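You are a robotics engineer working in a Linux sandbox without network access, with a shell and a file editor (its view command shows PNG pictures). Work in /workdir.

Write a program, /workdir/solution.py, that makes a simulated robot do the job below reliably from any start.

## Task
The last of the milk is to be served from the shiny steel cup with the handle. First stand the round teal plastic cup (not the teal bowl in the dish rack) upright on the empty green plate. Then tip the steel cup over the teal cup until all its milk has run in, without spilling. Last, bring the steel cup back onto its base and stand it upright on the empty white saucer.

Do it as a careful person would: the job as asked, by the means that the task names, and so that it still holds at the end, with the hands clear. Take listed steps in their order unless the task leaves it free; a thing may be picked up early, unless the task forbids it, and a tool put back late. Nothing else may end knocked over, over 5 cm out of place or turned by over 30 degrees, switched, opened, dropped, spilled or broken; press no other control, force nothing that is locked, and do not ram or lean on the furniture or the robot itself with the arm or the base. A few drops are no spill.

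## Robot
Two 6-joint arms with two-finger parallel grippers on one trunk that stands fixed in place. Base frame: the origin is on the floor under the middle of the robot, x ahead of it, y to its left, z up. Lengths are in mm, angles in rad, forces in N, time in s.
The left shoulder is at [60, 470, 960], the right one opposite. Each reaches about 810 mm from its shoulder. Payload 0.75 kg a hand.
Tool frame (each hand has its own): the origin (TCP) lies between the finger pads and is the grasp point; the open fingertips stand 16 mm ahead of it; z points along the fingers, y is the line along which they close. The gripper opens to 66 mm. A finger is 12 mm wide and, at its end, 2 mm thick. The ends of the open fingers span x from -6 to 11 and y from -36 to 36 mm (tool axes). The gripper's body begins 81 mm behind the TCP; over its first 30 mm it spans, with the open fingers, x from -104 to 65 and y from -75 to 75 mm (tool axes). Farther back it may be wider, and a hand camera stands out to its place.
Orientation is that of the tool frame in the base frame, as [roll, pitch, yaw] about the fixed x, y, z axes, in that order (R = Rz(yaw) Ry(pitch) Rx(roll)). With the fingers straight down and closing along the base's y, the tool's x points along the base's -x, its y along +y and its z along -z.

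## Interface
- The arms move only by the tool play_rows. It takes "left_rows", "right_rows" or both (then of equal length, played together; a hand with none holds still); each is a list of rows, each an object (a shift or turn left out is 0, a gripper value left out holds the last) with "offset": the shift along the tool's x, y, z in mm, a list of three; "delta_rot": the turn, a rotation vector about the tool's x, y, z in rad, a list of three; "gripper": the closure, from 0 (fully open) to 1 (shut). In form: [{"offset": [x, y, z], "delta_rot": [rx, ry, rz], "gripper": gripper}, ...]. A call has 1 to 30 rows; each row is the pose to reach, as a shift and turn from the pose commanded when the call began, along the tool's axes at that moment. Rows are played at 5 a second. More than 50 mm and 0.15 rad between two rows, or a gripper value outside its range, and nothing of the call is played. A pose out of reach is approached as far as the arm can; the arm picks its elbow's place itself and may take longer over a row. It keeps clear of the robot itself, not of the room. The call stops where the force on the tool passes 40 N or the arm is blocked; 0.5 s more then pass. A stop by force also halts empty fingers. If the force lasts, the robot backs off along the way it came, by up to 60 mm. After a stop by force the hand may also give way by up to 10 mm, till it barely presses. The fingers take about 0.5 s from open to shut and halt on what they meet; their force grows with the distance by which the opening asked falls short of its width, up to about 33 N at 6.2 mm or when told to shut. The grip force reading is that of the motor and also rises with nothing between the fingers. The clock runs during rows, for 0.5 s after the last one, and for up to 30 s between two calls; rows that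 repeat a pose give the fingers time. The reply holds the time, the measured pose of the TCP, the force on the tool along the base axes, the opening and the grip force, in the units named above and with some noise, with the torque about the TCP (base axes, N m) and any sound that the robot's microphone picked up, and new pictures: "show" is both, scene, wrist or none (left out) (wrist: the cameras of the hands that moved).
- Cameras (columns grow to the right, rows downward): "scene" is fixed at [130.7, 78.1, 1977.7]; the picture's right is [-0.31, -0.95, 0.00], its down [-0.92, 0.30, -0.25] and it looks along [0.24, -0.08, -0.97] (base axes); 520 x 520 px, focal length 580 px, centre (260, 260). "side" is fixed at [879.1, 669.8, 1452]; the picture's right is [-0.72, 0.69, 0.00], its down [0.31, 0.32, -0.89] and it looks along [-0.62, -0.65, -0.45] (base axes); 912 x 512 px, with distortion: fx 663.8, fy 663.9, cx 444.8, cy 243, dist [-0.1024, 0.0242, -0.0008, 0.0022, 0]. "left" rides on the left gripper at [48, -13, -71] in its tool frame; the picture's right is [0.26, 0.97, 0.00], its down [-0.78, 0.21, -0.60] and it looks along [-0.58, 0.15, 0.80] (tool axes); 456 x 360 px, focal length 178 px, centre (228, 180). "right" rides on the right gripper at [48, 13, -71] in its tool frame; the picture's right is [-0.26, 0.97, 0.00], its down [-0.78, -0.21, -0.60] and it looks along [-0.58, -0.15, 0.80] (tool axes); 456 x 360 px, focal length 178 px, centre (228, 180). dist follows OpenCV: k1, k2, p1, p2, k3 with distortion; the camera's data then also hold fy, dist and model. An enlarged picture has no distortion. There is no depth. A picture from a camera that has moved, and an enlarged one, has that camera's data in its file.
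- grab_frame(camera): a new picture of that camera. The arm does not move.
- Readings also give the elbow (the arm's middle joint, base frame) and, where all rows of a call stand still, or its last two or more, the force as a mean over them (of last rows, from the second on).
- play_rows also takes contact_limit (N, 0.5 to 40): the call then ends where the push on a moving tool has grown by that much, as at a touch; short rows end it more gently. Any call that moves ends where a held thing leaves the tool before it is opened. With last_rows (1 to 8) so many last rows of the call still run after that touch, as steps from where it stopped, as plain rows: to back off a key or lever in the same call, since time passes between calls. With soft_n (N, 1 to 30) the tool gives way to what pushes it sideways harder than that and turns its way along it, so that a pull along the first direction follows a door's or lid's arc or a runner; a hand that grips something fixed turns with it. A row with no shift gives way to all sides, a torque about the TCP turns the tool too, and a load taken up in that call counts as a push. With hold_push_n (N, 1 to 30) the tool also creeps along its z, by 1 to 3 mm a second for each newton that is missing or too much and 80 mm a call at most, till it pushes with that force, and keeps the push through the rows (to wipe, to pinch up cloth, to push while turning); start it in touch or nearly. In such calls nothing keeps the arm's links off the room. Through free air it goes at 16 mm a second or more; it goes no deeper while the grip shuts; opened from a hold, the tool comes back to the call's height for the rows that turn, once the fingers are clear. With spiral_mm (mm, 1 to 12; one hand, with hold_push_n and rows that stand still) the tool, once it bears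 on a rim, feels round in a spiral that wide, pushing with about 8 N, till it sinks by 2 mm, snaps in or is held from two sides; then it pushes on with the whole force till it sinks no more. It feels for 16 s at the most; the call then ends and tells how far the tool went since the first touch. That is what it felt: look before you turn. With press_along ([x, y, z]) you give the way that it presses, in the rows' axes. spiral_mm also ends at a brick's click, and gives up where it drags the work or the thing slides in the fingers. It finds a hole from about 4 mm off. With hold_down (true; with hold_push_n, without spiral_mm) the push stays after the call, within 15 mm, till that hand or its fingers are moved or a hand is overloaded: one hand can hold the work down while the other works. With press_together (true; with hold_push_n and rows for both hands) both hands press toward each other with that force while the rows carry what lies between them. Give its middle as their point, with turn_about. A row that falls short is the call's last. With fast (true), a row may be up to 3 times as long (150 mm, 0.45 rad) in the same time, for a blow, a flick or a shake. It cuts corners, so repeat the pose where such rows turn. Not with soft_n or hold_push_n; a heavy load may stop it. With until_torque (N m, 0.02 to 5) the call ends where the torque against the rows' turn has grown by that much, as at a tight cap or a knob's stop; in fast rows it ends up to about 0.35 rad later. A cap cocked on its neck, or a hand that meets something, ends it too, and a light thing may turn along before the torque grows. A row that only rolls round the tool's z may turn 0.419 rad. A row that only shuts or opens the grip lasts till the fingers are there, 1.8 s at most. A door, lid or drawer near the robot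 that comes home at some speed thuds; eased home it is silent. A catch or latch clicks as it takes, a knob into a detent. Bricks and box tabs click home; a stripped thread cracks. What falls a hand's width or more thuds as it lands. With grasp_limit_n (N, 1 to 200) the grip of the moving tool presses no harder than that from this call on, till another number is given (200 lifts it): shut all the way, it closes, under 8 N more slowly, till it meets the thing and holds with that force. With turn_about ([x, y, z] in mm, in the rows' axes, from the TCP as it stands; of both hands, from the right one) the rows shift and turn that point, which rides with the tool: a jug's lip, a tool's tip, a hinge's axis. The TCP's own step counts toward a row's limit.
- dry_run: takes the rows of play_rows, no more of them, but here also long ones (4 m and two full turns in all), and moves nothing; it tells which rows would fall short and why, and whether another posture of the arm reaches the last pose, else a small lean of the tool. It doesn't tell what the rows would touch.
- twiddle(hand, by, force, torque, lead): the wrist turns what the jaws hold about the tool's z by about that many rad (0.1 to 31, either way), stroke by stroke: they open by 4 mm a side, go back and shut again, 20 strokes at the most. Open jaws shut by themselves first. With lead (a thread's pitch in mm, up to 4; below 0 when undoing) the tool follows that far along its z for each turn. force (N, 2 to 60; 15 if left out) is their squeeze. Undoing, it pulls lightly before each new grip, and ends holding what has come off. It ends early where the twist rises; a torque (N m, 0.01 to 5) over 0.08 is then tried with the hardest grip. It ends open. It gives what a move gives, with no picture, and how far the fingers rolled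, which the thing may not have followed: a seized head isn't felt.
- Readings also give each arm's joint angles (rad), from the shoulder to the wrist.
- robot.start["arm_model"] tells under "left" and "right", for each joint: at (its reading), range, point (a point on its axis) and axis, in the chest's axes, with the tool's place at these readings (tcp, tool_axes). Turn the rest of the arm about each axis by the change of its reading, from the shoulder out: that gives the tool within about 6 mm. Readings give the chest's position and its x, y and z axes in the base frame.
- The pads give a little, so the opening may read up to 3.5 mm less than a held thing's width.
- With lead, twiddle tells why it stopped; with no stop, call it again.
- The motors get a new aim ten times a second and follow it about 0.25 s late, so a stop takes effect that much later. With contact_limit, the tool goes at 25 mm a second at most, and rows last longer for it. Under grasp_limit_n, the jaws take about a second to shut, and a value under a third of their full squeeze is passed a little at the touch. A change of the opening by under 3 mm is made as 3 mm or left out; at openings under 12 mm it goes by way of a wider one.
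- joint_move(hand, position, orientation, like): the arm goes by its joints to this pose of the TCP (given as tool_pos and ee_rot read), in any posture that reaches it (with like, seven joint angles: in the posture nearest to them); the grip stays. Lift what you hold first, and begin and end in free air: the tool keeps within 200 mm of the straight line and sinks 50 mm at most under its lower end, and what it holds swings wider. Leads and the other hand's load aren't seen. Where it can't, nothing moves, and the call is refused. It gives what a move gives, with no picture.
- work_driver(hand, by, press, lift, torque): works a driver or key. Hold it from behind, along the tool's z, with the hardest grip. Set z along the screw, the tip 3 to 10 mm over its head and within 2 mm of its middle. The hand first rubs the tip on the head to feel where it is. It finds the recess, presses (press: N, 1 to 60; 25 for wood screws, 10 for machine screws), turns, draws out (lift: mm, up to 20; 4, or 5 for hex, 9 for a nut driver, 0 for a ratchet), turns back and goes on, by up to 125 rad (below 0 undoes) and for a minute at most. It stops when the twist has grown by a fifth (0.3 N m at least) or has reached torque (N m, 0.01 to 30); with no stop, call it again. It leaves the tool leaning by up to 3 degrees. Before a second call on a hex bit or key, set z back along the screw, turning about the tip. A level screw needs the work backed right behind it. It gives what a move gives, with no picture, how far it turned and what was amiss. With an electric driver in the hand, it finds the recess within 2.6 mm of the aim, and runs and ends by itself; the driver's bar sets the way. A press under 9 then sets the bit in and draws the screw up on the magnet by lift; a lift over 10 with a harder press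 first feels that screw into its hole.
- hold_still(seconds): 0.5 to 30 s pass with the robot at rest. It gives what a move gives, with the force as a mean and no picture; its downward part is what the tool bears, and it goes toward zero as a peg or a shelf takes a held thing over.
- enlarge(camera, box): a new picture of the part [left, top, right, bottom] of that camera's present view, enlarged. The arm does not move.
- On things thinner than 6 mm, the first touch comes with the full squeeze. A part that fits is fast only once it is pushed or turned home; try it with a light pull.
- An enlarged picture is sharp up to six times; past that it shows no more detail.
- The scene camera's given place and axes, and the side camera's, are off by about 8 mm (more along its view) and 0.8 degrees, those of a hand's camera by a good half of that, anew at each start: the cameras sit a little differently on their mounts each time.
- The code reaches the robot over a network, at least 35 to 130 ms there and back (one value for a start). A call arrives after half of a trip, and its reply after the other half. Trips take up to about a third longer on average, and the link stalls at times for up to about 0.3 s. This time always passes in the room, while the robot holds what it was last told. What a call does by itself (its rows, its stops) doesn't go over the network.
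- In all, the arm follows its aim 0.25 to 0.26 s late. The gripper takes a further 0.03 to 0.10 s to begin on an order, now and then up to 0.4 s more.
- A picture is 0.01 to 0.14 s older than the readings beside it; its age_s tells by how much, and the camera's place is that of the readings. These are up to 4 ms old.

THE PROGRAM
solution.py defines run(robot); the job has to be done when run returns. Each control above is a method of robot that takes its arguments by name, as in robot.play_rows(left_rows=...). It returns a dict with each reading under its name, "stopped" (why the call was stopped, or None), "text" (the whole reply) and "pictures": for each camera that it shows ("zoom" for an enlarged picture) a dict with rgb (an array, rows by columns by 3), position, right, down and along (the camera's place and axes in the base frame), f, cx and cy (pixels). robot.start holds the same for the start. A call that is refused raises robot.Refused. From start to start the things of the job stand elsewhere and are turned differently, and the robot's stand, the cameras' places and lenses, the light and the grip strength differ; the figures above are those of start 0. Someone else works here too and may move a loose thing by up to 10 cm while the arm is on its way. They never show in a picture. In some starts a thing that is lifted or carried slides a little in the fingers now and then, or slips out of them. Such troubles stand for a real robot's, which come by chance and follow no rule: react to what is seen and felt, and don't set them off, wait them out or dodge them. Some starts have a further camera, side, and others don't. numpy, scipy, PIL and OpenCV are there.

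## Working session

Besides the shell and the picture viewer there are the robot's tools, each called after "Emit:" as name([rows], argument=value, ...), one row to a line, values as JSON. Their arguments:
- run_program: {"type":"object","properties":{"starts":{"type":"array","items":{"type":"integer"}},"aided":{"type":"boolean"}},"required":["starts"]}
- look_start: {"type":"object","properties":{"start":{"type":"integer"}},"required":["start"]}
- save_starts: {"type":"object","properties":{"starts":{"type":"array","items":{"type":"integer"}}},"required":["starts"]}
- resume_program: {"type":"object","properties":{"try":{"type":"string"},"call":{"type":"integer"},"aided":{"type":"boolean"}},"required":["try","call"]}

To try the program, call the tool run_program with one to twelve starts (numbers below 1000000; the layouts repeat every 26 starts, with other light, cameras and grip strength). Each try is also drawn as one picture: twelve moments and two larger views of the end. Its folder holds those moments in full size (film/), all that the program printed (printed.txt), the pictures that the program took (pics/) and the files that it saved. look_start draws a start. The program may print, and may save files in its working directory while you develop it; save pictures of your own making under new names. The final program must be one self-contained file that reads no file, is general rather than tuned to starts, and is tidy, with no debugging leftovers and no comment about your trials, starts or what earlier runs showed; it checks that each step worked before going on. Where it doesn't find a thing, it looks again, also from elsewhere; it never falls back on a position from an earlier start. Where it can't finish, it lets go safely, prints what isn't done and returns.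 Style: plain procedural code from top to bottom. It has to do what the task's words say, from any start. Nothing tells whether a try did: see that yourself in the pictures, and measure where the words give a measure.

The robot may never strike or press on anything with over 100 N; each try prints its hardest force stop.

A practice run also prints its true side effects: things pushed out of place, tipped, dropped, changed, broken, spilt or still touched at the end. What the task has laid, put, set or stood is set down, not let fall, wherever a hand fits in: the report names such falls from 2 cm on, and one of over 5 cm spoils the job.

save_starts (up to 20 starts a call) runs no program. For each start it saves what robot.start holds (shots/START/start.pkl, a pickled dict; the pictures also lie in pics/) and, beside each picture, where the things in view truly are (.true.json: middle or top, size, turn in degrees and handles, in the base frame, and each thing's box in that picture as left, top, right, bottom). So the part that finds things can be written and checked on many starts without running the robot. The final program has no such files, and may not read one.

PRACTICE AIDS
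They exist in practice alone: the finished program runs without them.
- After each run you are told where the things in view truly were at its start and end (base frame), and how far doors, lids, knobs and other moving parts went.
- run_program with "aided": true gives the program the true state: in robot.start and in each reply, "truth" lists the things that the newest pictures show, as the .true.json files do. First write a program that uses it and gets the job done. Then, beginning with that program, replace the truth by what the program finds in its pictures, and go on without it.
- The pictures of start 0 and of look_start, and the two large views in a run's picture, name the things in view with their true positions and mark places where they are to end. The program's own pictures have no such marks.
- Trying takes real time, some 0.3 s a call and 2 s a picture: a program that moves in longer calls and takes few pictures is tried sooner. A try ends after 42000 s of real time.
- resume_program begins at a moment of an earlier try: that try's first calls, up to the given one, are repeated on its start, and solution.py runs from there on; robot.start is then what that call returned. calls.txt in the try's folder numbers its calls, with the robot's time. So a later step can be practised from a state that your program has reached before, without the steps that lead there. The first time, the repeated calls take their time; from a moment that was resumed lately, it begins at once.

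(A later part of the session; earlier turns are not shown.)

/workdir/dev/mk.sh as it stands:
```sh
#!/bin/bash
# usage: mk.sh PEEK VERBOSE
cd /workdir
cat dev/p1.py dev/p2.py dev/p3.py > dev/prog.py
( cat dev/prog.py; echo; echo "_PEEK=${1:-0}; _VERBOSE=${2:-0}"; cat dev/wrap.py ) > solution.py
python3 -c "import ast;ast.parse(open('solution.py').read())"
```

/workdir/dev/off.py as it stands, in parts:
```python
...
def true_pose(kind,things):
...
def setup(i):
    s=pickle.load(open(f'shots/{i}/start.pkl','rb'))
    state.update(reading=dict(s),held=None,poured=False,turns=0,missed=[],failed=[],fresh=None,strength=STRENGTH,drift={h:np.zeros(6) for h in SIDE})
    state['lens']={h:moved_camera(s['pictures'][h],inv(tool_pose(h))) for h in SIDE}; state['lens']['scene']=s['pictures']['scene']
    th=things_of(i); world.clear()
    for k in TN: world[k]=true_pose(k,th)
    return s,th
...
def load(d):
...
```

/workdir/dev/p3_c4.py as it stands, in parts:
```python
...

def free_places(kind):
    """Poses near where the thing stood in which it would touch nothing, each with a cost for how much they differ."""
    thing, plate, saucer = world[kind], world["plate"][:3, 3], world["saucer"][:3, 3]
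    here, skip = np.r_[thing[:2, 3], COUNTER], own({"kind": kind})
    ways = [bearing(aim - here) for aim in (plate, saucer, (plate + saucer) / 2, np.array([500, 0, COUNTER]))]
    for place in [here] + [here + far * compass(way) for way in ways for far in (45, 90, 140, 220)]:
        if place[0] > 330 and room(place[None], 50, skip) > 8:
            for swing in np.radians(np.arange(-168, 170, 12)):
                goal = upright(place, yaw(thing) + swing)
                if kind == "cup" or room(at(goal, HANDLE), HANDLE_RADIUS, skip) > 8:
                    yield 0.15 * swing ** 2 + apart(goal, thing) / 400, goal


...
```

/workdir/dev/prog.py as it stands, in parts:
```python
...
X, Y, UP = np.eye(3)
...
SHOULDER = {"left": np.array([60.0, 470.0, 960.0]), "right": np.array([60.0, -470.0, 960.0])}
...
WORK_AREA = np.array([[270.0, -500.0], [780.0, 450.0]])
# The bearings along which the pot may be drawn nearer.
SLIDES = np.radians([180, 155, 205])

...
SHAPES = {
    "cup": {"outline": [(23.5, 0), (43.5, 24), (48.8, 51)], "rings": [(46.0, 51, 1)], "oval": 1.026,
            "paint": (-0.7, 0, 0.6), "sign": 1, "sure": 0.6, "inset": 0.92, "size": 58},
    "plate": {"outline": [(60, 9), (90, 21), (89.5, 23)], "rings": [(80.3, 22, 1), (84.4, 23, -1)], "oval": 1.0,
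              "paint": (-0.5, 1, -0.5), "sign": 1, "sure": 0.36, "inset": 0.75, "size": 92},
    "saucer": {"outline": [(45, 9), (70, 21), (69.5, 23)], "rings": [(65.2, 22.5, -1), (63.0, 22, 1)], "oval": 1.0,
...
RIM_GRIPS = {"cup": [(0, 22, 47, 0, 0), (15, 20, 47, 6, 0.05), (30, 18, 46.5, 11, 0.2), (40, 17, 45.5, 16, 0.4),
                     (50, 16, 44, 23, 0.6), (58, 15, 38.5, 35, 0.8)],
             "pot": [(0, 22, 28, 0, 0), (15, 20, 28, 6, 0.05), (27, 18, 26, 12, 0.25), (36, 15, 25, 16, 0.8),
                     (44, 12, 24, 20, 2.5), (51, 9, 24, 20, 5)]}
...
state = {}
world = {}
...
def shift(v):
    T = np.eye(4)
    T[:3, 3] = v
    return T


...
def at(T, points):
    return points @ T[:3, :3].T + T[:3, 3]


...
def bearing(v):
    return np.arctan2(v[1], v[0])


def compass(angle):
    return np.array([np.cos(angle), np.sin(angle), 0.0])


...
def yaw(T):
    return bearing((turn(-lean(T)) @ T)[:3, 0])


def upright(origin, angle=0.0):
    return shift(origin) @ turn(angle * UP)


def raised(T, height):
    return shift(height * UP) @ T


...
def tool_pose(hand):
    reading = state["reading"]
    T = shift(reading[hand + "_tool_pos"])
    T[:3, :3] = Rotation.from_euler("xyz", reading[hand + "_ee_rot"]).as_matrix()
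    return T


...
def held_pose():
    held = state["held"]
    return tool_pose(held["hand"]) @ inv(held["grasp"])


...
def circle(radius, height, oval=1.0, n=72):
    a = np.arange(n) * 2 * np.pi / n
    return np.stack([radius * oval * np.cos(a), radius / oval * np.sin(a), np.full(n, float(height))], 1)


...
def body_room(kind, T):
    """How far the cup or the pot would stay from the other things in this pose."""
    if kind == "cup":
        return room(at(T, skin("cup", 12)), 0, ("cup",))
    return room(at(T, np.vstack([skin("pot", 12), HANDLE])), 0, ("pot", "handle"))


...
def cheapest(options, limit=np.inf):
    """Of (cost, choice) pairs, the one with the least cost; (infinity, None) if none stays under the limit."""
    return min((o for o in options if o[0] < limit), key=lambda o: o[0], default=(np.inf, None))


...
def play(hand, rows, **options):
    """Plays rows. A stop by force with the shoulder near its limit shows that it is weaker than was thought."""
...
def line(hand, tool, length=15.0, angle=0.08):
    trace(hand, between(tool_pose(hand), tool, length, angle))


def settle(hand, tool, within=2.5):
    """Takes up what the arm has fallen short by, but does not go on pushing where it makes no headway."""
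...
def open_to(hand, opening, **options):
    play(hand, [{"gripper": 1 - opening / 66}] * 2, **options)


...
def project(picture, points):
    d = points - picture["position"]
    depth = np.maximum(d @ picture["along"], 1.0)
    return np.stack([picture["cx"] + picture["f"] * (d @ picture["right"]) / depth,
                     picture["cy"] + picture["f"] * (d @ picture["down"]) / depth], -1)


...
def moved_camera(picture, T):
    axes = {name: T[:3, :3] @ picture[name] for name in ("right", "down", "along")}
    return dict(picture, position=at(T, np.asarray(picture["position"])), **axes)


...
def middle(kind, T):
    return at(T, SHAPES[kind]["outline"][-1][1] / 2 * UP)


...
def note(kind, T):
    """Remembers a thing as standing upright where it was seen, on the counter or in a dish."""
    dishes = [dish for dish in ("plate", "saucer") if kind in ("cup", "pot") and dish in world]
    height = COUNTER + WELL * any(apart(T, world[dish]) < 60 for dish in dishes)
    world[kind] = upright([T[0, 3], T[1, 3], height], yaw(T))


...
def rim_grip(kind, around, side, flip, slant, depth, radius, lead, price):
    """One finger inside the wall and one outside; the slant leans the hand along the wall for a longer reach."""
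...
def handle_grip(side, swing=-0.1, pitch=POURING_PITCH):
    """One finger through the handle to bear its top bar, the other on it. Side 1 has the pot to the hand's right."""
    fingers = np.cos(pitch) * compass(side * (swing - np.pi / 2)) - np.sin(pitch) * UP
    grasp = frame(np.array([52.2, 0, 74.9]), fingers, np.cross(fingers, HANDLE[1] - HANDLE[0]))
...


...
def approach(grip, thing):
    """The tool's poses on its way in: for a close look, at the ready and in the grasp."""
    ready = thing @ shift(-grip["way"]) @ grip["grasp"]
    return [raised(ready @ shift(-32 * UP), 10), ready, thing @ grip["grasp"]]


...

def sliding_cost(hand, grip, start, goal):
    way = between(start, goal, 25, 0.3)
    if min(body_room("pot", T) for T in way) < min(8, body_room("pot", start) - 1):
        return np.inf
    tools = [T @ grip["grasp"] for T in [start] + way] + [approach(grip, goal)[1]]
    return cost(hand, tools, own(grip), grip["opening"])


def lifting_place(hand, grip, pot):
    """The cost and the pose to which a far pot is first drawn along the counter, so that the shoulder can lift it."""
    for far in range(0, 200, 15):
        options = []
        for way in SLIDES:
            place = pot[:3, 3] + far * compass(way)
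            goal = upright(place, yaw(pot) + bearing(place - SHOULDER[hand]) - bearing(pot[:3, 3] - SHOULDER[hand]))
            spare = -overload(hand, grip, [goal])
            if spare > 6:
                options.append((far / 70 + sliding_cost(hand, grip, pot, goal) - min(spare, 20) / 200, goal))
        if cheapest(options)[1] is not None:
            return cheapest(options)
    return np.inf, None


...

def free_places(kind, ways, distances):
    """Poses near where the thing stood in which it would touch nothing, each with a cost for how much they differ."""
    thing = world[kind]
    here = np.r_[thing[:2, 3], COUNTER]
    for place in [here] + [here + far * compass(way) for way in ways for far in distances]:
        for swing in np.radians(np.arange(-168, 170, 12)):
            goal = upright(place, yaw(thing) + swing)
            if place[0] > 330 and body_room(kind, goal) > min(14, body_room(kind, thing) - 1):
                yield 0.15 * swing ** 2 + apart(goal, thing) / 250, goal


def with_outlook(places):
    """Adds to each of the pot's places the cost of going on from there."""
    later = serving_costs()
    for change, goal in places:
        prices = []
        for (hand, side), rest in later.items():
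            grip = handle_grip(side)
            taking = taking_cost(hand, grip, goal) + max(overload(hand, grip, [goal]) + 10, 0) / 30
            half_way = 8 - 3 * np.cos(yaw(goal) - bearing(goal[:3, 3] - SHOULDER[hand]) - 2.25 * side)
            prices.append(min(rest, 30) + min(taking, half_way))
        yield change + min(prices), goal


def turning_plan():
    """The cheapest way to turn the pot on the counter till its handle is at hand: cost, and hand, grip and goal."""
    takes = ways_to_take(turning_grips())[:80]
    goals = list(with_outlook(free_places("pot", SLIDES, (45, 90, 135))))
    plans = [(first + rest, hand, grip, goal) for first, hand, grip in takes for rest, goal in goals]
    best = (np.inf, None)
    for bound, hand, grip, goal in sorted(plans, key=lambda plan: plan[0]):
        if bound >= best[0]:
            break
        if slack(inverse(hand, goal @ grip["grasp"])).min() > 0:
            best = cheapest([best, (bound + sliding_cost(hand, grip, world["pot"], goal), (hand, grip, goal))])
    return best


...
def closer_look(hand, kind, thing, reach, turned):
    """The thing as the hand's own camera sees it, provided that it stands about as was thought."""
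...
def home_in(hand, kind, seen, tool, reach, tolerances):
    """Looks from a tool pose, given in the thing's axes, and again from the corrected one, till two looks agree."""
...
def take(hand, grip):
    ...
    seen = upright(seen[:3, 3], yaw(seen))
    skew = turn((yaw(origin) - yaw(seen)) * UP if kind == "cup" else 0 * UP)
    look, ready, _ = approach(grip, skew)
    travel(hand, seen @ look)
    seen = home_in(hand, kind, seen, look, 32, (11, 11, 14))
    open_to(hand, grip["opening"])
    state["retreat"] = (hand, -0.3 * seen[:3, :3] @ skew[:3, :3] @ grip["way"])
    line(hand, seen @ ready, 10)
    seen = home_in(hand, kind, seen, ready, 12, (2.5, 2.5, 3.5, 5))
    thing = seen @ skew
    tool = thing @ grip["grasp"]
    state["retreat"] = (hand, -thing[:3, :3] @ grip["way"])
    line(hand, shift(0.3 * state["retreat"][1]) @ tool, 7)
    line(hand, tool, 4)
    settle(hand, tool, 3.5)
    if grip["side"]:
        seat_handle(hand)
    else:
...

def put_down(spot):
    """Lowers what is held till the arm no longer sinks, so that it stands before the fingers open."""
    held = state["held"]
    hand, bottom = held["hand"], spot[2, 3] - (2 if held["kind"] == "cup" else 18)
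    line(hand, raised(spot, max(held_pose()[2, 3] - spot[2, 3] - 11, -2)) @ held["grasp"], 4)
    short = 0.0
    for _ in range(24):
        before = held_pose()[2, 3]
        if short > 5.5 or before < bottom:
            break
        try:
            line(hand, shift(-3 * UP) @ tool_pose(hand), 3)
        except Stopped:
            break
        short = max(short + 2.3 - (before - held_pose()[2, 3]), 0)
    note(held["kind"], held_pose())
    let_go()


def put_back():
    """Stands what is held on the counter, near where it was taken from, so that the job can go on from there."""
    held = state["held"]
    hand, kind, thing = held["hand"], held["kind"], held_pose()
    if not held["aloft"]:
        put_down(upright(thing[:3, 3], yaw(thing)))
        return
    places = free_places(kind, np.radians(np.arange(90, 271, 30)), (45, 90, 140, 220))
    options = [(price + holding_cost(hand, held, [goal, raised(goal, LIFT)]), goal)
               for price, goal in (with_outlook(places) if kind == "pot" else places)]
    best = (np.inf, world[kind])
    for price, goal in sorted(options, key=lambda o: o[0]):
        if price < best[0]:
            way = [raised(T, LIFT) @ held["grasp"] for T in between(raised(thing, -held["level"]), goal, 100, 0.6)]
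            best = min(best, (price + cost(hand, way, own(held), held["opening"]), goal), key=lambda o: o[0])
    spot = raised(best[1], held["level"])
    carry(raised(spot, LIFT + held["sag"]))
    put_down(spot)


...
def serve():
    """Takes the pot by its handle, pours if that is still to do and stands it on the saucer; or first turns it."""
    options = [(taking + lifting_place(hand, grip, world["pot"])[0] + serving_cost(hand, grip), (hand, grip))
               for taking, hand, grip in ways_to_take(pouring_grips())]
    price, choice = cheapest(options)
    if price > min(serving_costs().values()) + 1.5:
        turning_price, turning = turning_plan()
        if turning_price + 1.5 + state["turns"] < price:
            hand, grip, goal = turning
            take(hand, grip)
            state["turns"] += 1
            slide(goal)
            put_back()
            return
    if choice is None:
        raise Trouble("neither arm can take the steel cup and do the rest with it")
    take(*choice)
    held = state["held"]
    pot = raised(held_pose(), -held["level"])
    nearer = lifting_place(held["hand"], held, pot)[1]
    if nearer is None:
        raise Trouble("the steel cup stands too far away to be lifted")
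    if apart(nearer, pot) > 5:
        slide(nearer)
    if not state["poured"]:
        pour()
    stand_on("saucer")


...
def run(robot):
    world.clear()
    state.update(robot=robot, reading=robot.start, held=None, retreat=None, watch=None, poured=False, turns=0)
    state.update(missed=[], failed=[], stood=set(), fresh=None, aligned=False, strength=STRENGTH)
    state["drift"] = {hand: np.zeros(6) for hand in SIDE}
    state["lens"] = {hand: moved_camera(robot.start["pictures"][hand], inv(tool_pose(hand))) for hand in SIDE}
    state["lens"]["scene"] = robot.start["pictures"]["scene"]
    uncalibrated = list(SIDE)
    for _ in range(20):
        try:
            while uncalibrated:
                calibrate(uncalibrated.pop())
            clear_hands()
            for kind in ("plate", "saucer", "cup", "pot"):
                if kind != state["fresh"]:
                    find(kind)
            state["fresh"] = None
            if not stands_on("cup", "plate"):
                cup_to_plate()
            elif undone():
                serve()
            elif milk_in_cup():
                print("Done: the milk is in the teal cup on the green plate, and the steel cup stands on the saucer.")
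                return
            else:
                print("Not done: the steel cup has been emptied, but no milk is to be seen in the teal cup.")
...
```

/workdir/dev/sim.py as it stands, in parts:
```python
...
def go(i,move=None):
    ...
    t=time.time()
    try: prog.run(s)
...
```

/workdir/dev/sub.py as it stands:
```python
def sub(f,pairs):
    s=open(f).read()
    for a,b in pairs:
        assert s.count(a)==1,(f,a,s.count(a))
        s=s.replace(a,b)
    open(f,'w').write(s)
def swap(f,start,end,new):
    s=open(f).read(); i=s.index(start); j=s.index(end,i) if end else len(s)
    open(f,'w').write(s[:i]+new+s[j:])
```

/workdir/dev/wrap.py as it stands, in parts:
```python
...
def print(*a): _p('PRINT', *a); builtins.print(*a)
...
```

View /workdir/view/a.png

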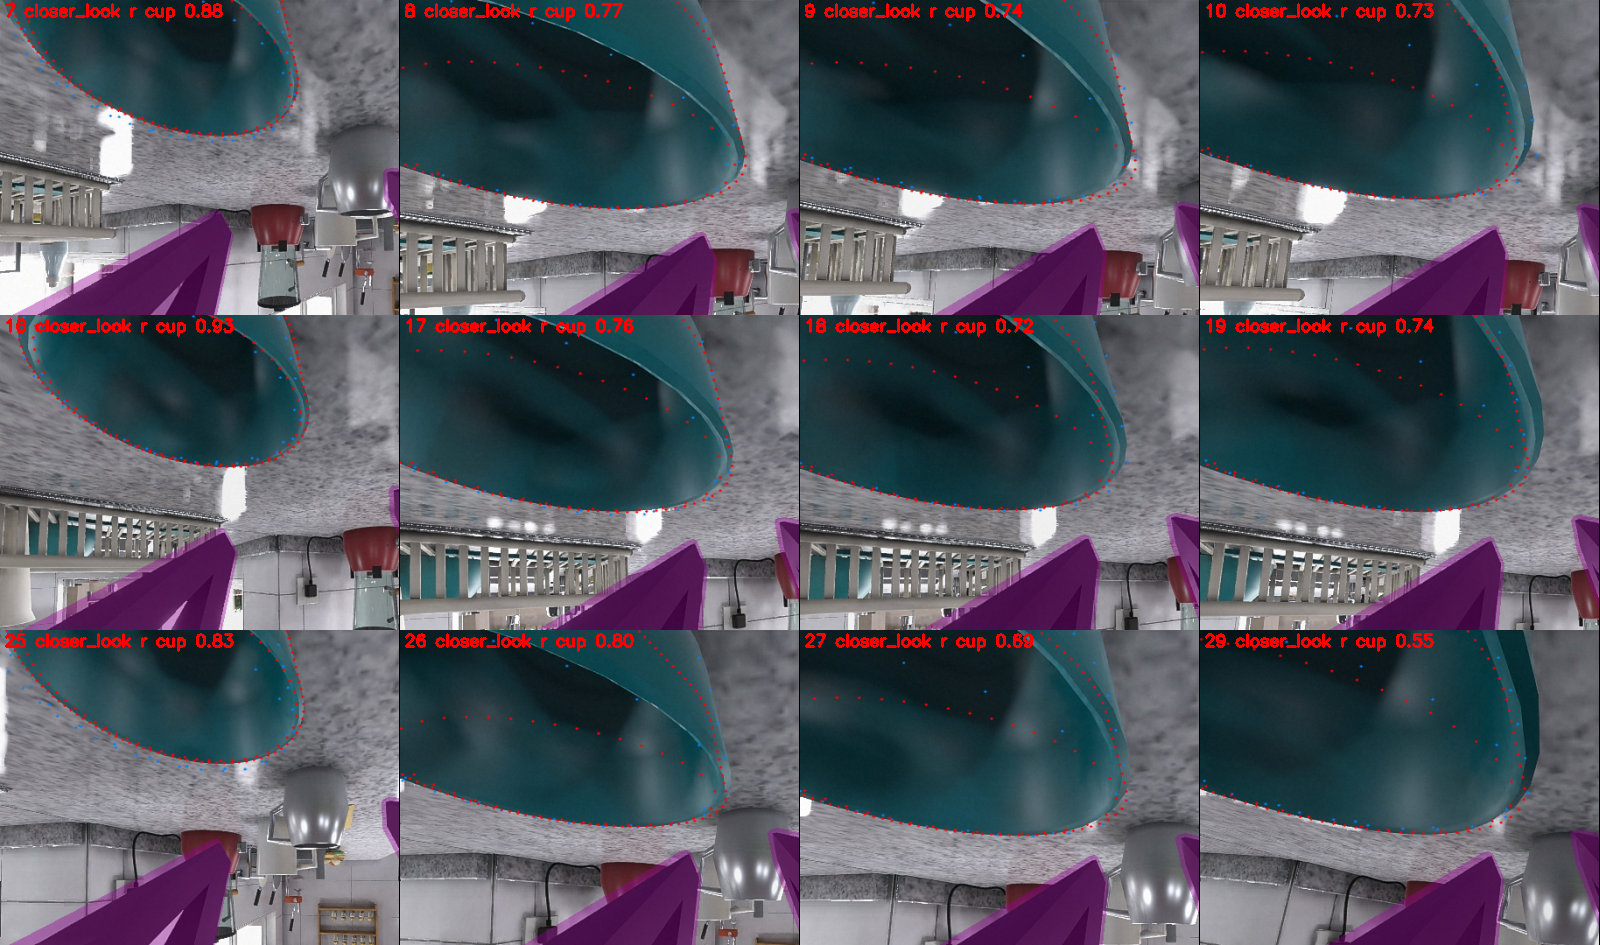

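```bash
cd /workdir && export OMP_NUM_THREADS=1 PYTHONPATH=$PYTHONPATH:dev && cat > dev/t128.py <<'E'
from off import *
import glob
np.set_printoptions(precision=2,suppress=True,linewidth=200)
setup(24)
def unseen(hand,kind,tool,thing):
    view=moved_camera(state['lens'][hand],tool)
    rim=project(view,at(thing,circle(*SHAPES[kind]['outline'][-1],n=24)))
    return np.mean(np.any((rim<0)|(rim>view['rgb'].shape[1::-1]),axis=1))
for kind in ('cup','pot'):
  for sh in RIM_GRIPS[kind]:
    for side in (1,-1):
      for flip in (1,-1):
        g=rim_grip(kind,0,side,flip,*sh)
        if g['grasp'][2,0]<0.3:
            a=approach(g,np.eye(4)); print(kind,sh[0],side,flip,[round(unseen('right',kind,t,np.eye(4)),2) for t in a[:2]],'cam h',[round(at(t,state['lens']['right']['position'])[2]-SHAPES[kind]['outline'][-1][1]) for t in a[:2]],end=' | ')
    print()
for p in (0.33,0.62,0.85):
    a=approach(handle_grip(1,-0.1,p),np.eye(4)); print(p,[unseen('right','pot',t,np.eye(4)) for t in a[:2]])
rows=[]
for d in sorted(glob.glob('runs/0[2345]*')):
    if not glob.glob(d+'/log.pkl'): continue
    try: L=pickle.load(open(d+'/log.pkl','rb'))
    except Exception: continue
    for e in L:
        if e.get('kind')=='cup' and e['tag']=='closer_look' and e['args'][0]<20 and 'read' in e:
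            h=e['cam']; state['reading']=e['read']; u=unseen(h,'cup',tool_pose(h),e['guess'])
            rows.append((u,np.linalg.norm(middle('cup',e['T'])-middle('cup',e['guess'])),np.degrees(np.arcsin(-tool_pose(h)[2,2]))))
R=np.array(rows)
for lo,hi in ((0,.05),(.05,.2),(.2,.3),(.3,.4),(.4,.5),(.5,1)):
    m=(R[:,0]>=lo)&(R[:,0]<hi)
    if m.any(): print(lo,hi,m.sum(),'moved mean/90%/max',R[m,1].mean().round(1),np.percentile(R[m,1],90).round(1),R[m,1].max().round(1),'pitch',R[m,2].mean().round())
E
python3 dev/t128.py
```

```text
cup 0 1 1 [np.float64(0.0), np.float64(0.0)] cam h [146, 105] | cup 0 1 -1 [np.float64(0.0), np.float64(0.0)] cam h [151, 110] | cup 0 -1 1 [np.float64(0.0), np.float64(0.0)] cam h [151, 110] | cup 0 -1 -1 [np.float64(0.0), np.float64(0.0)] cam h [146, 105] | 
cup 15 1 1 [np.float64(0.0), np.float64(0.0)] cam h [153, 113] | cup 15 1 -1 [np.float64(0.12), np.float64(0.21)] cam h [136, 95] | cup 15 -1 1 [np.float64(0.0), np.float64(0.0)] cam h [158, 118] | cup 15 -1 -1 [np.float64(0.0), np.float64(0.0)] cam h [131, 90] | 
cup 30 1 -1 [np.float64(0.29), np.float64(0.29)] cam h [113, 76] | cup 30 -1 -1 [np.float64(0.0), np.float64(0.0)] cam h [108, 71] | 
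cup 40 1 -1 [np.float64(0.33), np.float64(0.33)] cam h [95, 61] | cup 40 -1 -1 [np.float64(0.0), np.float64(0.12)] cam h [90, 56] | 
cup 50 1 -1 [np.float64(0.42), np.float64(0.42)] cam h [76, 45] | cup 50 -1 -1 [np.float64(0.17), np.float64(0.25)] cam h [71, 40] | 
cup 58 1 -1 [np.float64(0.46), np.float64(0.46)] cam h [59, 32] | cup 58 -1 -1 [np.float64(0.29), np.float64(0.42)] cam h [54, 27] | 
pot 0 1 1 [np.float64(0.0), np.float64(0.0)] cam h [150, 109] | pot 0 1 -1 [np.float64(0.0), np.float64(0.0)] cam h [143, 102] | pot 0 -1 1 [np.float64(0.0), np.float64(0.0)] cam h [143, 102] | pot 0 -1 -1 [np.float64(0.0), np.float64(0.0)] cam h [150, 109] | 
pot 15 1 1 [np.float64(0.0), np.float64(0.0)] cam h [157, 117] | pot 15 1 -1 [np.float64(0.0), np.float64(0.0)] cam h [128, 88] | pot 15 -1 1 [np.float64(0.0), np.float64(0.0)] cam h [151, 111] | pot 15 -1 -1 [np.float64(0.0), np.float64(0.0)] cam h [135, 95] | 
pot 27 1 -1 [np.float64(0.0), np.float64(0.0)] cam h [111, 73] | pot 27 -1 -1 [np.float64(0.0), np.float64(0.0)] cam h [118, 80] | 
pot 36 1 -1 [np.float64(0.0), np.float64(0.0)] cam h [96, 61] | pot 36 -1 -1 [np.float64(0.0), np.float64(0.0)] cam h [102, 67] | 
pot 44 1 -1 [np.float64(0.0), np.float64(0.0)] cam h [81, 49] | pot 44 -1 -1 [np.float64(0.0), np.float64(0.0)] cam h [87, 55] | 
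pot 51 1 -1 [np.float64(0.0), np.float64(0.0)] cam h [67, 37] | pot 51 -1 -1 [np.float64(0.0), np.float64(0.0)] cam h [73, 44] | 
0.33 [np.float64(0.0), np.float64(0.0)]
0.62 [np.float64(0.0), np.float64(0.0)]
0.85 [np.float64(0.0), np.float64(0.0)]
0 0.05 86 moved mean/90%/max 2.7 5.3 17.4 pitch 69.0
0.05 0.2 17 moved mean/90%/max 5.9 17.1 25.5 pitch 52.0
0.2 0.3 16 moved mean/90%/max 7.5 14.6 15.8 pitch 46.0
0.3 0.4 3 moved mean/90%/max 10.2 14.9 15.3 pitch 34.0
0.4 0.5 1 moved mean/90%/max 22.3 22.3 22.3 pitch 36.0
```

```bash
cd /workdir && export OMP_NUM_THREADS=1 PYTHONPATH=$PYTHONPATH:dev && cat > dev/t128b.py <<'E'
from off import *
import glob
for d in sorted(glob.glob('runs/0[2345]*')):
    if not glob.glob(d+'/log.pkl'): continue
    try: L=pickle.load(open(d+'/log.pkl','rb'))
    except Exception: continue
    seqs=[];cur=None
    for e in L:
        if e.get('kind')=='cup' and e['tag']=='closer_look' and 'read' in e and e['truth']:
            if e['args'][0]>=45: cur=[]; seqs.append(cur)
            t=true_pose('cup',e['truth'])
            if cur is None or t is None: continue
            state['reading']=e['read']; cur.append((e['args'][0],at(e['T'],51*UP)-at(t,51*UP),np.degrees(np.arcsin(-tool_pose(e['cam'])[2,2])),e['score']))
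    for s in seqs:
        lk=[x for x in s if x[0]==32]; rd=[x for x in s if x[0]<20]
        if lk and rd and (max(np.linalg.norm(x[1]-lk[-1][1]) for x in rd)>6 or rd[-1][3]<0.55):
            print(d[5:],f'p{s[-1][2]:.0f}',' '.join(f"{'OLR'[(x[0]<45)+(x[0]<20)]}{np.round(x[1]).astype(int).tolist()}{x[3]:.2f}".replace(' ','') for x in s))
E
python3 dev/t128b.py; for s in 104 125; do grep -B4 "not where" runs/051_start$s/out.txt | cut -c1-170 | sed 's/  */ /g'; done
```

```text
032_start5 p68 O[7,-3,1]0.80 L[2,1,1]0.81 R[48,40,8]0.06
032_start6 p33 O[-2,1,4]0.84 L[2,0,6]0.83 R[8,13,4]0.80 R[16,27,3]0.78
032_start6 p36 O[-2,2,3]0.84 L[21,3,-7]0.74 L[32,1,-10]0.75 R[54,5,-11]0.64
033_start43 p70 O[-2,-5,-6]0.77 L[-1,-4,-5]0.73 R[-48,37,-7]0.07
033_start47 p69 O[0,1,1]0.77 L[-2,3,-2]0.82 R[-15,64,0]0.06
051_start104 p72 O[-1,-9,-1]0.80 L[-2,-5,3]0.75 R[5,41,-1]0.07
051_start107 p71 O[5,-6,1]0.82 L[3,-1,-4]0.78 R[1,4,-2]0.83 R[1,4,0]0.82
051_start125 p67 O[3,2,2]0.79 L[-2,3,-3]0.83 R[-60,71,-7]0.08
051_start128 p43 O[2,2,2]0.78 L[0,4,-2]0.88 R[4,14,-3]0.77 R[8,22,-3]0.74 R[21,30,-7]0.73
051_start128 p42 O[3,3,1]0.81 L[-1,5,3]0.93 R[3,10,2]0.76 R[16,14,-1]0.72 R[24,19,-3]0.74
051_start128 p44 O[3,4,1]0.81 L[-1,6,-4]0.83 R[4,22,-6]0.80 R[8,34,-10]0.69 R[13,43,-13]0.67 R[14,44,-12]0.55
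[ 34.2 c27] overlook 
[ 37.5 c29] #10 closer_look right cup 0.80 [ 504.3 -278.8 899.6] yaw -18 lean [0.9 4.1] moved [-9.7 -0.1 -0.4] true [ 509. -271.] foot 900.0 yaw 111 tilt 0
[ 40.1 c31] #11 closer_look right cup 0.75 [ 506.8 -276.3 903.1] yaw -18 lean [-0.7 0.5] moved [2.5 2.5 3.5] true [ 509. -271.] foot 900.0 yaw 111 tilt 0
[ 43.2 c34] #12 closer_look right cup 0.07 [ 511. -292.7 898.9] yaw -18 lean [-0.5 0.3] moved [ 4.2 -16.4 -4.2] true [ 506. -333.] foot 900.0 yaw 112 tilt 0
[ 43.2 c34] PRINT Trying again, because the teal cup is not where it was
[ 16.6 c20] overlook 
[ 25.3 c22] #6 closer_look right cup 0.79 [ 574.7 -223.2 902.1] yaw 73 lean [-1.1 -2.1] moved [-2.6 0.9 2.1] true [ 570. -224.] foot 900.0 yaw 50 tilt 0
[ 27.5 c24] #7 closer_look right cup 0.83 [ 572.4 -220.6 897.3] yaw 73 lean [ 0.7 -4.8] moved [-2.4 2.6 -4.8] true [ 570. -224.] foot 900.0 yaw 50 tilt 0
[ 31.7 c28] #8 closer_look right cup 0.08 [ 572.5 -230.5 893.3] yaw 73 lean [ 0.8 -4.6] moved [ 0.1 -9.9 -4. ] true [ 628. -302.] foot 900.0 yaw 51 tilt 0
[ 31.7 c28] PRINT Trying again, because the teal cup is not where it was
```

```bash
cd /workdir && export OMP_NUM_THREADS=1 PYTHONPATH=$PYTHONPATH:dev && cat > /tmp/e4.py <<'E'
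from sub import sub
sub('dev/p3.py',[
('''    return [raised(ready @ shift(-32 * UP), 10), ready, thing @ grip["grasp"]]''',
 '''    back = 55 if grip["kind"] == "cup" else 32
    return [raised(ready @ shift(-back * UP), 10), ready, thing @ grip["grasp"]]'''),
('''    seen = home_in(hand, kind, seen, ready, 12, (2.5, 2.5, 3.5, 5))
''','''    if kind == "cup" and ready[2, 2] > -0.8:
        # So near and so low, the camera sees too little of the wide rim to do more than tell that it is still there.
        settle(hand, seen @ ready)
        closer_look(hand, kind, seen, 12, True)
    else:
        seen = home_in(hand, kind, seen, ready, 12, (2.5, 2.5, 3.5, 5))
'''),
('''def put_down(spot):
    """Lowers what is held till the arm no longer sinks, so that it stands before the fingers open."""
    held = state["held"]
    hand, bottom = held["hand"], spot[2, 3] - (2 if held["kind"] == "cup" else 18)
    line(hand, raised(spot, max(held_pose()[2, 3] - spot[2, 3] - 11, -2)) @ held["grasp"], 4)
    short = 0.0
    for _ in range(24):
        before = held_pose()[2, 3]
        if short > 5.5 or before < bottom:
            break
        try:
            line(hand, shift(-3 * UP) @ tool_pose(hand), 3)
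        except Stopped:
            break
        short = max(short + 2.3 - (before - held_pose()[2, 3]), 0)
    note(held["kind"], held_pose())
''','''def lower(spot):
    """Lowers what is held in small steps till the arm no longer sinks, and takes the push off again.

    Friction also stalls the arm, so the higher it is, the more steps have to stall. A rim tilts before it stalls one.
    """
    held = state["held"]
    hand = held["hand"]
    sink, depth = (1.4, 32) if held["side"] else (2.3, 2 if held["kind"] == "cup" else 18)
    line(hand, raised(spot, max(held_pose()[2, 3] - spot[2, 3] - 11, -2)) @ held["grasp"], 4)
    stalled = 0.0
    for _ in range(40):
        before = held_pose()[2, 3]
        if stalled > np.clip(2 + (before - spot[2, 3]) / 5, 2.4, 6) or before < spot[2, 3] - depth:
            break
        try:
            line(hand, shift(-3 * UP) @ tool_pose(hand), 3)
        except Stopped:
            return
        stalled = max(stalled + 1 - max(before - held_pose()[2, 3], 0) / sink, 0)
    play(hand, [{"offset": (2.5 * stalled * tool_pose(hand)[2, :3]).tolist()}])


def put_down(spot):
    """Makes the thing stand before letting go. A pot that hangs askew lands early, and rights itself when loosened."""
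    held = state["held"]
    lower(spot)
    if held["side"] and held["sag"] and held_pose()[2, 3] > spot[2, 3] + 9:
        open_to(held["hand"], 17)
        line(held["hand"], spot @ held["grasp"], 3)
        open_to(held["hand"], 0)
        lower(spot)
    note(held["kind"], held_pose())
'''),
('''def lifting_place(hand, grip, pot):''','''def lifting_place(hand, grip, pot, margin=6):'''),
('''            if spare > 6:
''','''            if spare > margin and (far == 0 or in_clear_area(place)):
'''),
('''    nearer = lifting_place(held["hand"], held, pot)[1]
''','''    places = [lifting_place(held["hand"], held, pot, margin) for margin in (6, -8)]
    nearer = cheapest((price + 2 * k, place) for k, (price, place) in enumerate(places))[1]
'''),
('''def sliding_cost(hand''','''def in_clear_area(place):
    """The counter is known to be clear only among the places where the job's things have been seen."""
    hull = cv2.convexHull(np.float32(state["area"]))
    return place[0] > 330 and cv2.pointPolygonTest(hull, place[:2].tolist(), True) > -40


def sliding_cost(hand'''),
('''def free_places(kind, ways, distances):''','''def free_places(kind):'''),
('''    for place in [here] + [here + far * compass(way) for way in ways for far in distances]:
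        for swing in np.radians(np.arange(-168, 170, 12)):
            goal = upright(place, yaw(thing) + swing)
            if place[0] > 330 and body_room(kind, goal) > min(14, body_room(kind, thing) - 1):
''','''    others = [here + far * compass(way) for way in SLIDES for far in (45, 90, 135, 200)]
    for place in [here] + [place for place in others if in_clear_area(place)]:
        for swing in np.radians(np.arange(-168, 170, 12)):
            goal = upright(place, yaw(thing) + swing)
            if body_room(kind, goal) > min(14, body_room(kind, thing) - 1):
'''),
('''            half_way = 8 - 3 * np.cos(yaw(goal) - bearing(goal[:3, 3] - SHOULDER[hand]) - 2.25 * side)
''','''            reach = (goal[:3, 3] - SHOULDER[hand])[:2]
            half_way = 8 - 3 * np.cos(yaw(goal) - bearing(reach) - 2.25 * side) + max(np.hypot(*reach) - 640, 0) / 30
'''),
('''    goals = list(with_outlook(free_places("pot", SLIDES, (45, 90, 135))))
''','''    goals = list(with_outlook(place for place in free_places("pot") if place[0] > 0))
'''),
('''    places = free_places(kind, np.radians(np.arange(90, 271, 30)), (45, 90, 140, 220))
''','''    places = free_places(kind)
'''),
('''            state["fresh"] = None
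''','''            state.update(fresh=None, area=state["area"] + [T[:2, 3] for T in world.values()])
'''),
('''    state.update(missed=[], failed=[], stood''','''    state.update(area=[], missed=[], failed=[], stood'''),
])
sub('dev/p1.py',[('''SLIDES = np.radians([180, 155, 205])''','''SLIDES = np.radians(np.arange(80, 281, 25))'''),
('''# The bearings along which the pot may be drawn nearer.''','''# The bearings along which a thing may be moved to a better place.''')])
E
python3 /tmp/e4.py; dev/mk.sh 1 0; awk 'length>120' dev/prog.py; python3 dev/sim.py "range(26)" | sed 's/tilt.*cloth/cl/; s/near.*slack//'
```

```text
 0 199s cpu 4 cl 82  0.16@4 <p71 e84 w63> r:cup <p49 e54 w63 rel56 d595> l:potH pull2(2,72) <p19 e104 w39 rel128 d595> l:potH DONE
 1 192s cpu 4 cl 141  0.18@4 <p58 e55 w55> r:cup <p52 e52 w54 rel25 d644> l:pot(136,84) <p19 e118 w32 rel118 d544> l:potH DONE
 2 188s cpu 4 cl 133  0.18@4 <p58 e56 w56> r:cup <p52 e55 w53 rel11 d639> l:pot(92,-48) <p19 e81 w28 rel-128 d688> r:potH DONE
 3 189s cpu 4 cl 999  0.03@4 <p71 e59 w66> r:cup <p49 e70 w38 rel91 d628> r:potH pull2(2,24) <p19 e98 w24 rel115 d628> r:potH DONE
 4 159s cpu 2 cl 142  0.00@4 <p71 e66 w64> r:cup <p19 e65 w61 rel162 d684> r:potH pull15 DONE
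 5 193s cpu 4 cl 111  -0.04@4 <p71 e73 w60> r:cup <p28 e46 w38 rel-58 d688> l:potH pull44(44,-84) <p19 e77 w49 rel-146 d674> l:potH DONE
 6 159s cpu 2 cl 999  0.02@4 <p39 e51 w39> r:cup <p19 e120 w30 rel122 d546> l:potH DONE
 7 195s cpu 4 cl 999  0.05@4 <p71 e60 w66> r:cup <p52 e62 w60 rel23 d610> r:pot(91,84) <p19 e109 w27 rel115 d586> r:potH DONE
 8 201s cpu 4 cl 999  0.03@2 <p58 e60 w64> r:cup <p52 e49 w58 rel5 d647> r:pot(201,120) <p19 e113 w27 rel107 d562> r:potH DONE
 9 158s cpu 2 cl 999  0.05@4 <p71 e59 w66> r:cup <p19 e98 w43 rel139 d615> r:potH DONE
10 203s cpu 4 cl 999  -0.11@4 <p71 e62 w74> r:cup <p19 e93 w15 rel99 d640> r:potH [the right arm does not reach the white saucer](2,12) <p19 e88 w64 rel-150 d605> l:potH DONE
11 196s cpu 4 cl 141  -0.06@4 <p71 e64 w72> r:cup <p36 e45 w32 rel-86 d715> l:potH pull45(45,-36) <p19 e84 w23 rel-124 d681> l:potH DONE
12 193s cpu 3 cl 56  0.06@0 <p71 e55 w69> r:cup <p60 e68 w67 rel22 d565> l:pot(2,96) <p19 e115 w25 rel118 d566> l:potH DONE
13 191s cpu 3 cl 999  -0.10@4 <p71 e97 w52> r:cup <p44 e50 w54 rel11 d662> l:pot(92,96) <p19 e110 w23 rel111 d582> l:potH DONE
14 155s cpu 2 cl 999  -0.04@4 <p71 e67 w63> r:cup <p19 e97 w23 rel107 d627> l:potH DONE
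15 158s cpu 3 cl 999  -0.05@4 <p49 e61 w45> r:cup <p19 e96 w52 rel-147 d604> l:potH DONE
16 195s cpu 5 cl 999  0.05@4 <p71 e61 w69> r:cup <p52 e56 w51 rel-45 d638> r:pot(48,-72) <p19 e106 w28 rel-117 d595> r:potH DONE
17 160s cpu 3 cl 128  0.00@4 <p71 e57 w67> r:cup <p19 e70 w35 rel134 d712> r:potH pull15 DONE
18 163s cpu 2 cl 999  -0.11@4 <p71 e65 w65> r:cup <p19 e90 w23 rel-108 d648> l:potH DONE
19 281s cpu 10 cl 999  -0.05@4 <p71 e61 w65> r:cup <p28 e43 w27 rel-72 d722> r:potH pull47(47,-48) <p19 e77 w30 rel-123 d692> r:potH [the right arm does not reach the white saucer](89,-48) <p49 e50 w54 rel-72 d641> l:potH pull1(1,-48) <p19 e94 w29 rel-120 d641> l:potH DONE
20 194s cpu 5 cl 999  -0.03@4 <p71 e65 w65> r:cup <p44 e49 w53 rel106 d645> l:pot(47,96) <p19 e75 w24 rel111 d695> r:potH DONE
21 244s cpu 7 cl 999  -0.00@4 <p71 e72 w61> r:cup <p52 e56 w56 rel-3 d633> r:pot(137,-96) <p19 e119 w30 rel-108 d537> r:potH [the right arm does not reach the white saucer](1,-72) <p19 e92 w82 rel180 d536> r:potH DONE
22 185s cpu 4 cl 104  0.07@4 <p49 e59 w49> r:cup <p49 e64 w41 rel88 d638> l:potH pull2(2,36) <p19 e97 w25 rel124 d638> l:potH DONE
23 155s cpu 3 cl 120  0.06@4 <p71 e69 w65> r:cup <p19 e73 w46 rel-143 d691> l:potH DONE
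24 197s cpu 4 cl 79  0.00@4 <p49 e50 w47> r:cup <p49 e51 w68 rel49 d582> l:potH pull3(3,60) <p19 e110 w22 rel109 d583> l:potH DONE
25 281s cpu 9 cl 999  -0.03@4 <p58 e58 w59> r:cup <p36 e49 w34 rel-78 d698> r:potH pull2(2,-48) <p19 e78 w24 rel-126 d698> r:potH [the right arm does not reach the white saucer](134,-60) <p49 e77 w38 rel-84 d595> l:potH pull1(1,-36) <p19 e106 w31 rel-120 d596> l:potH DONE
```

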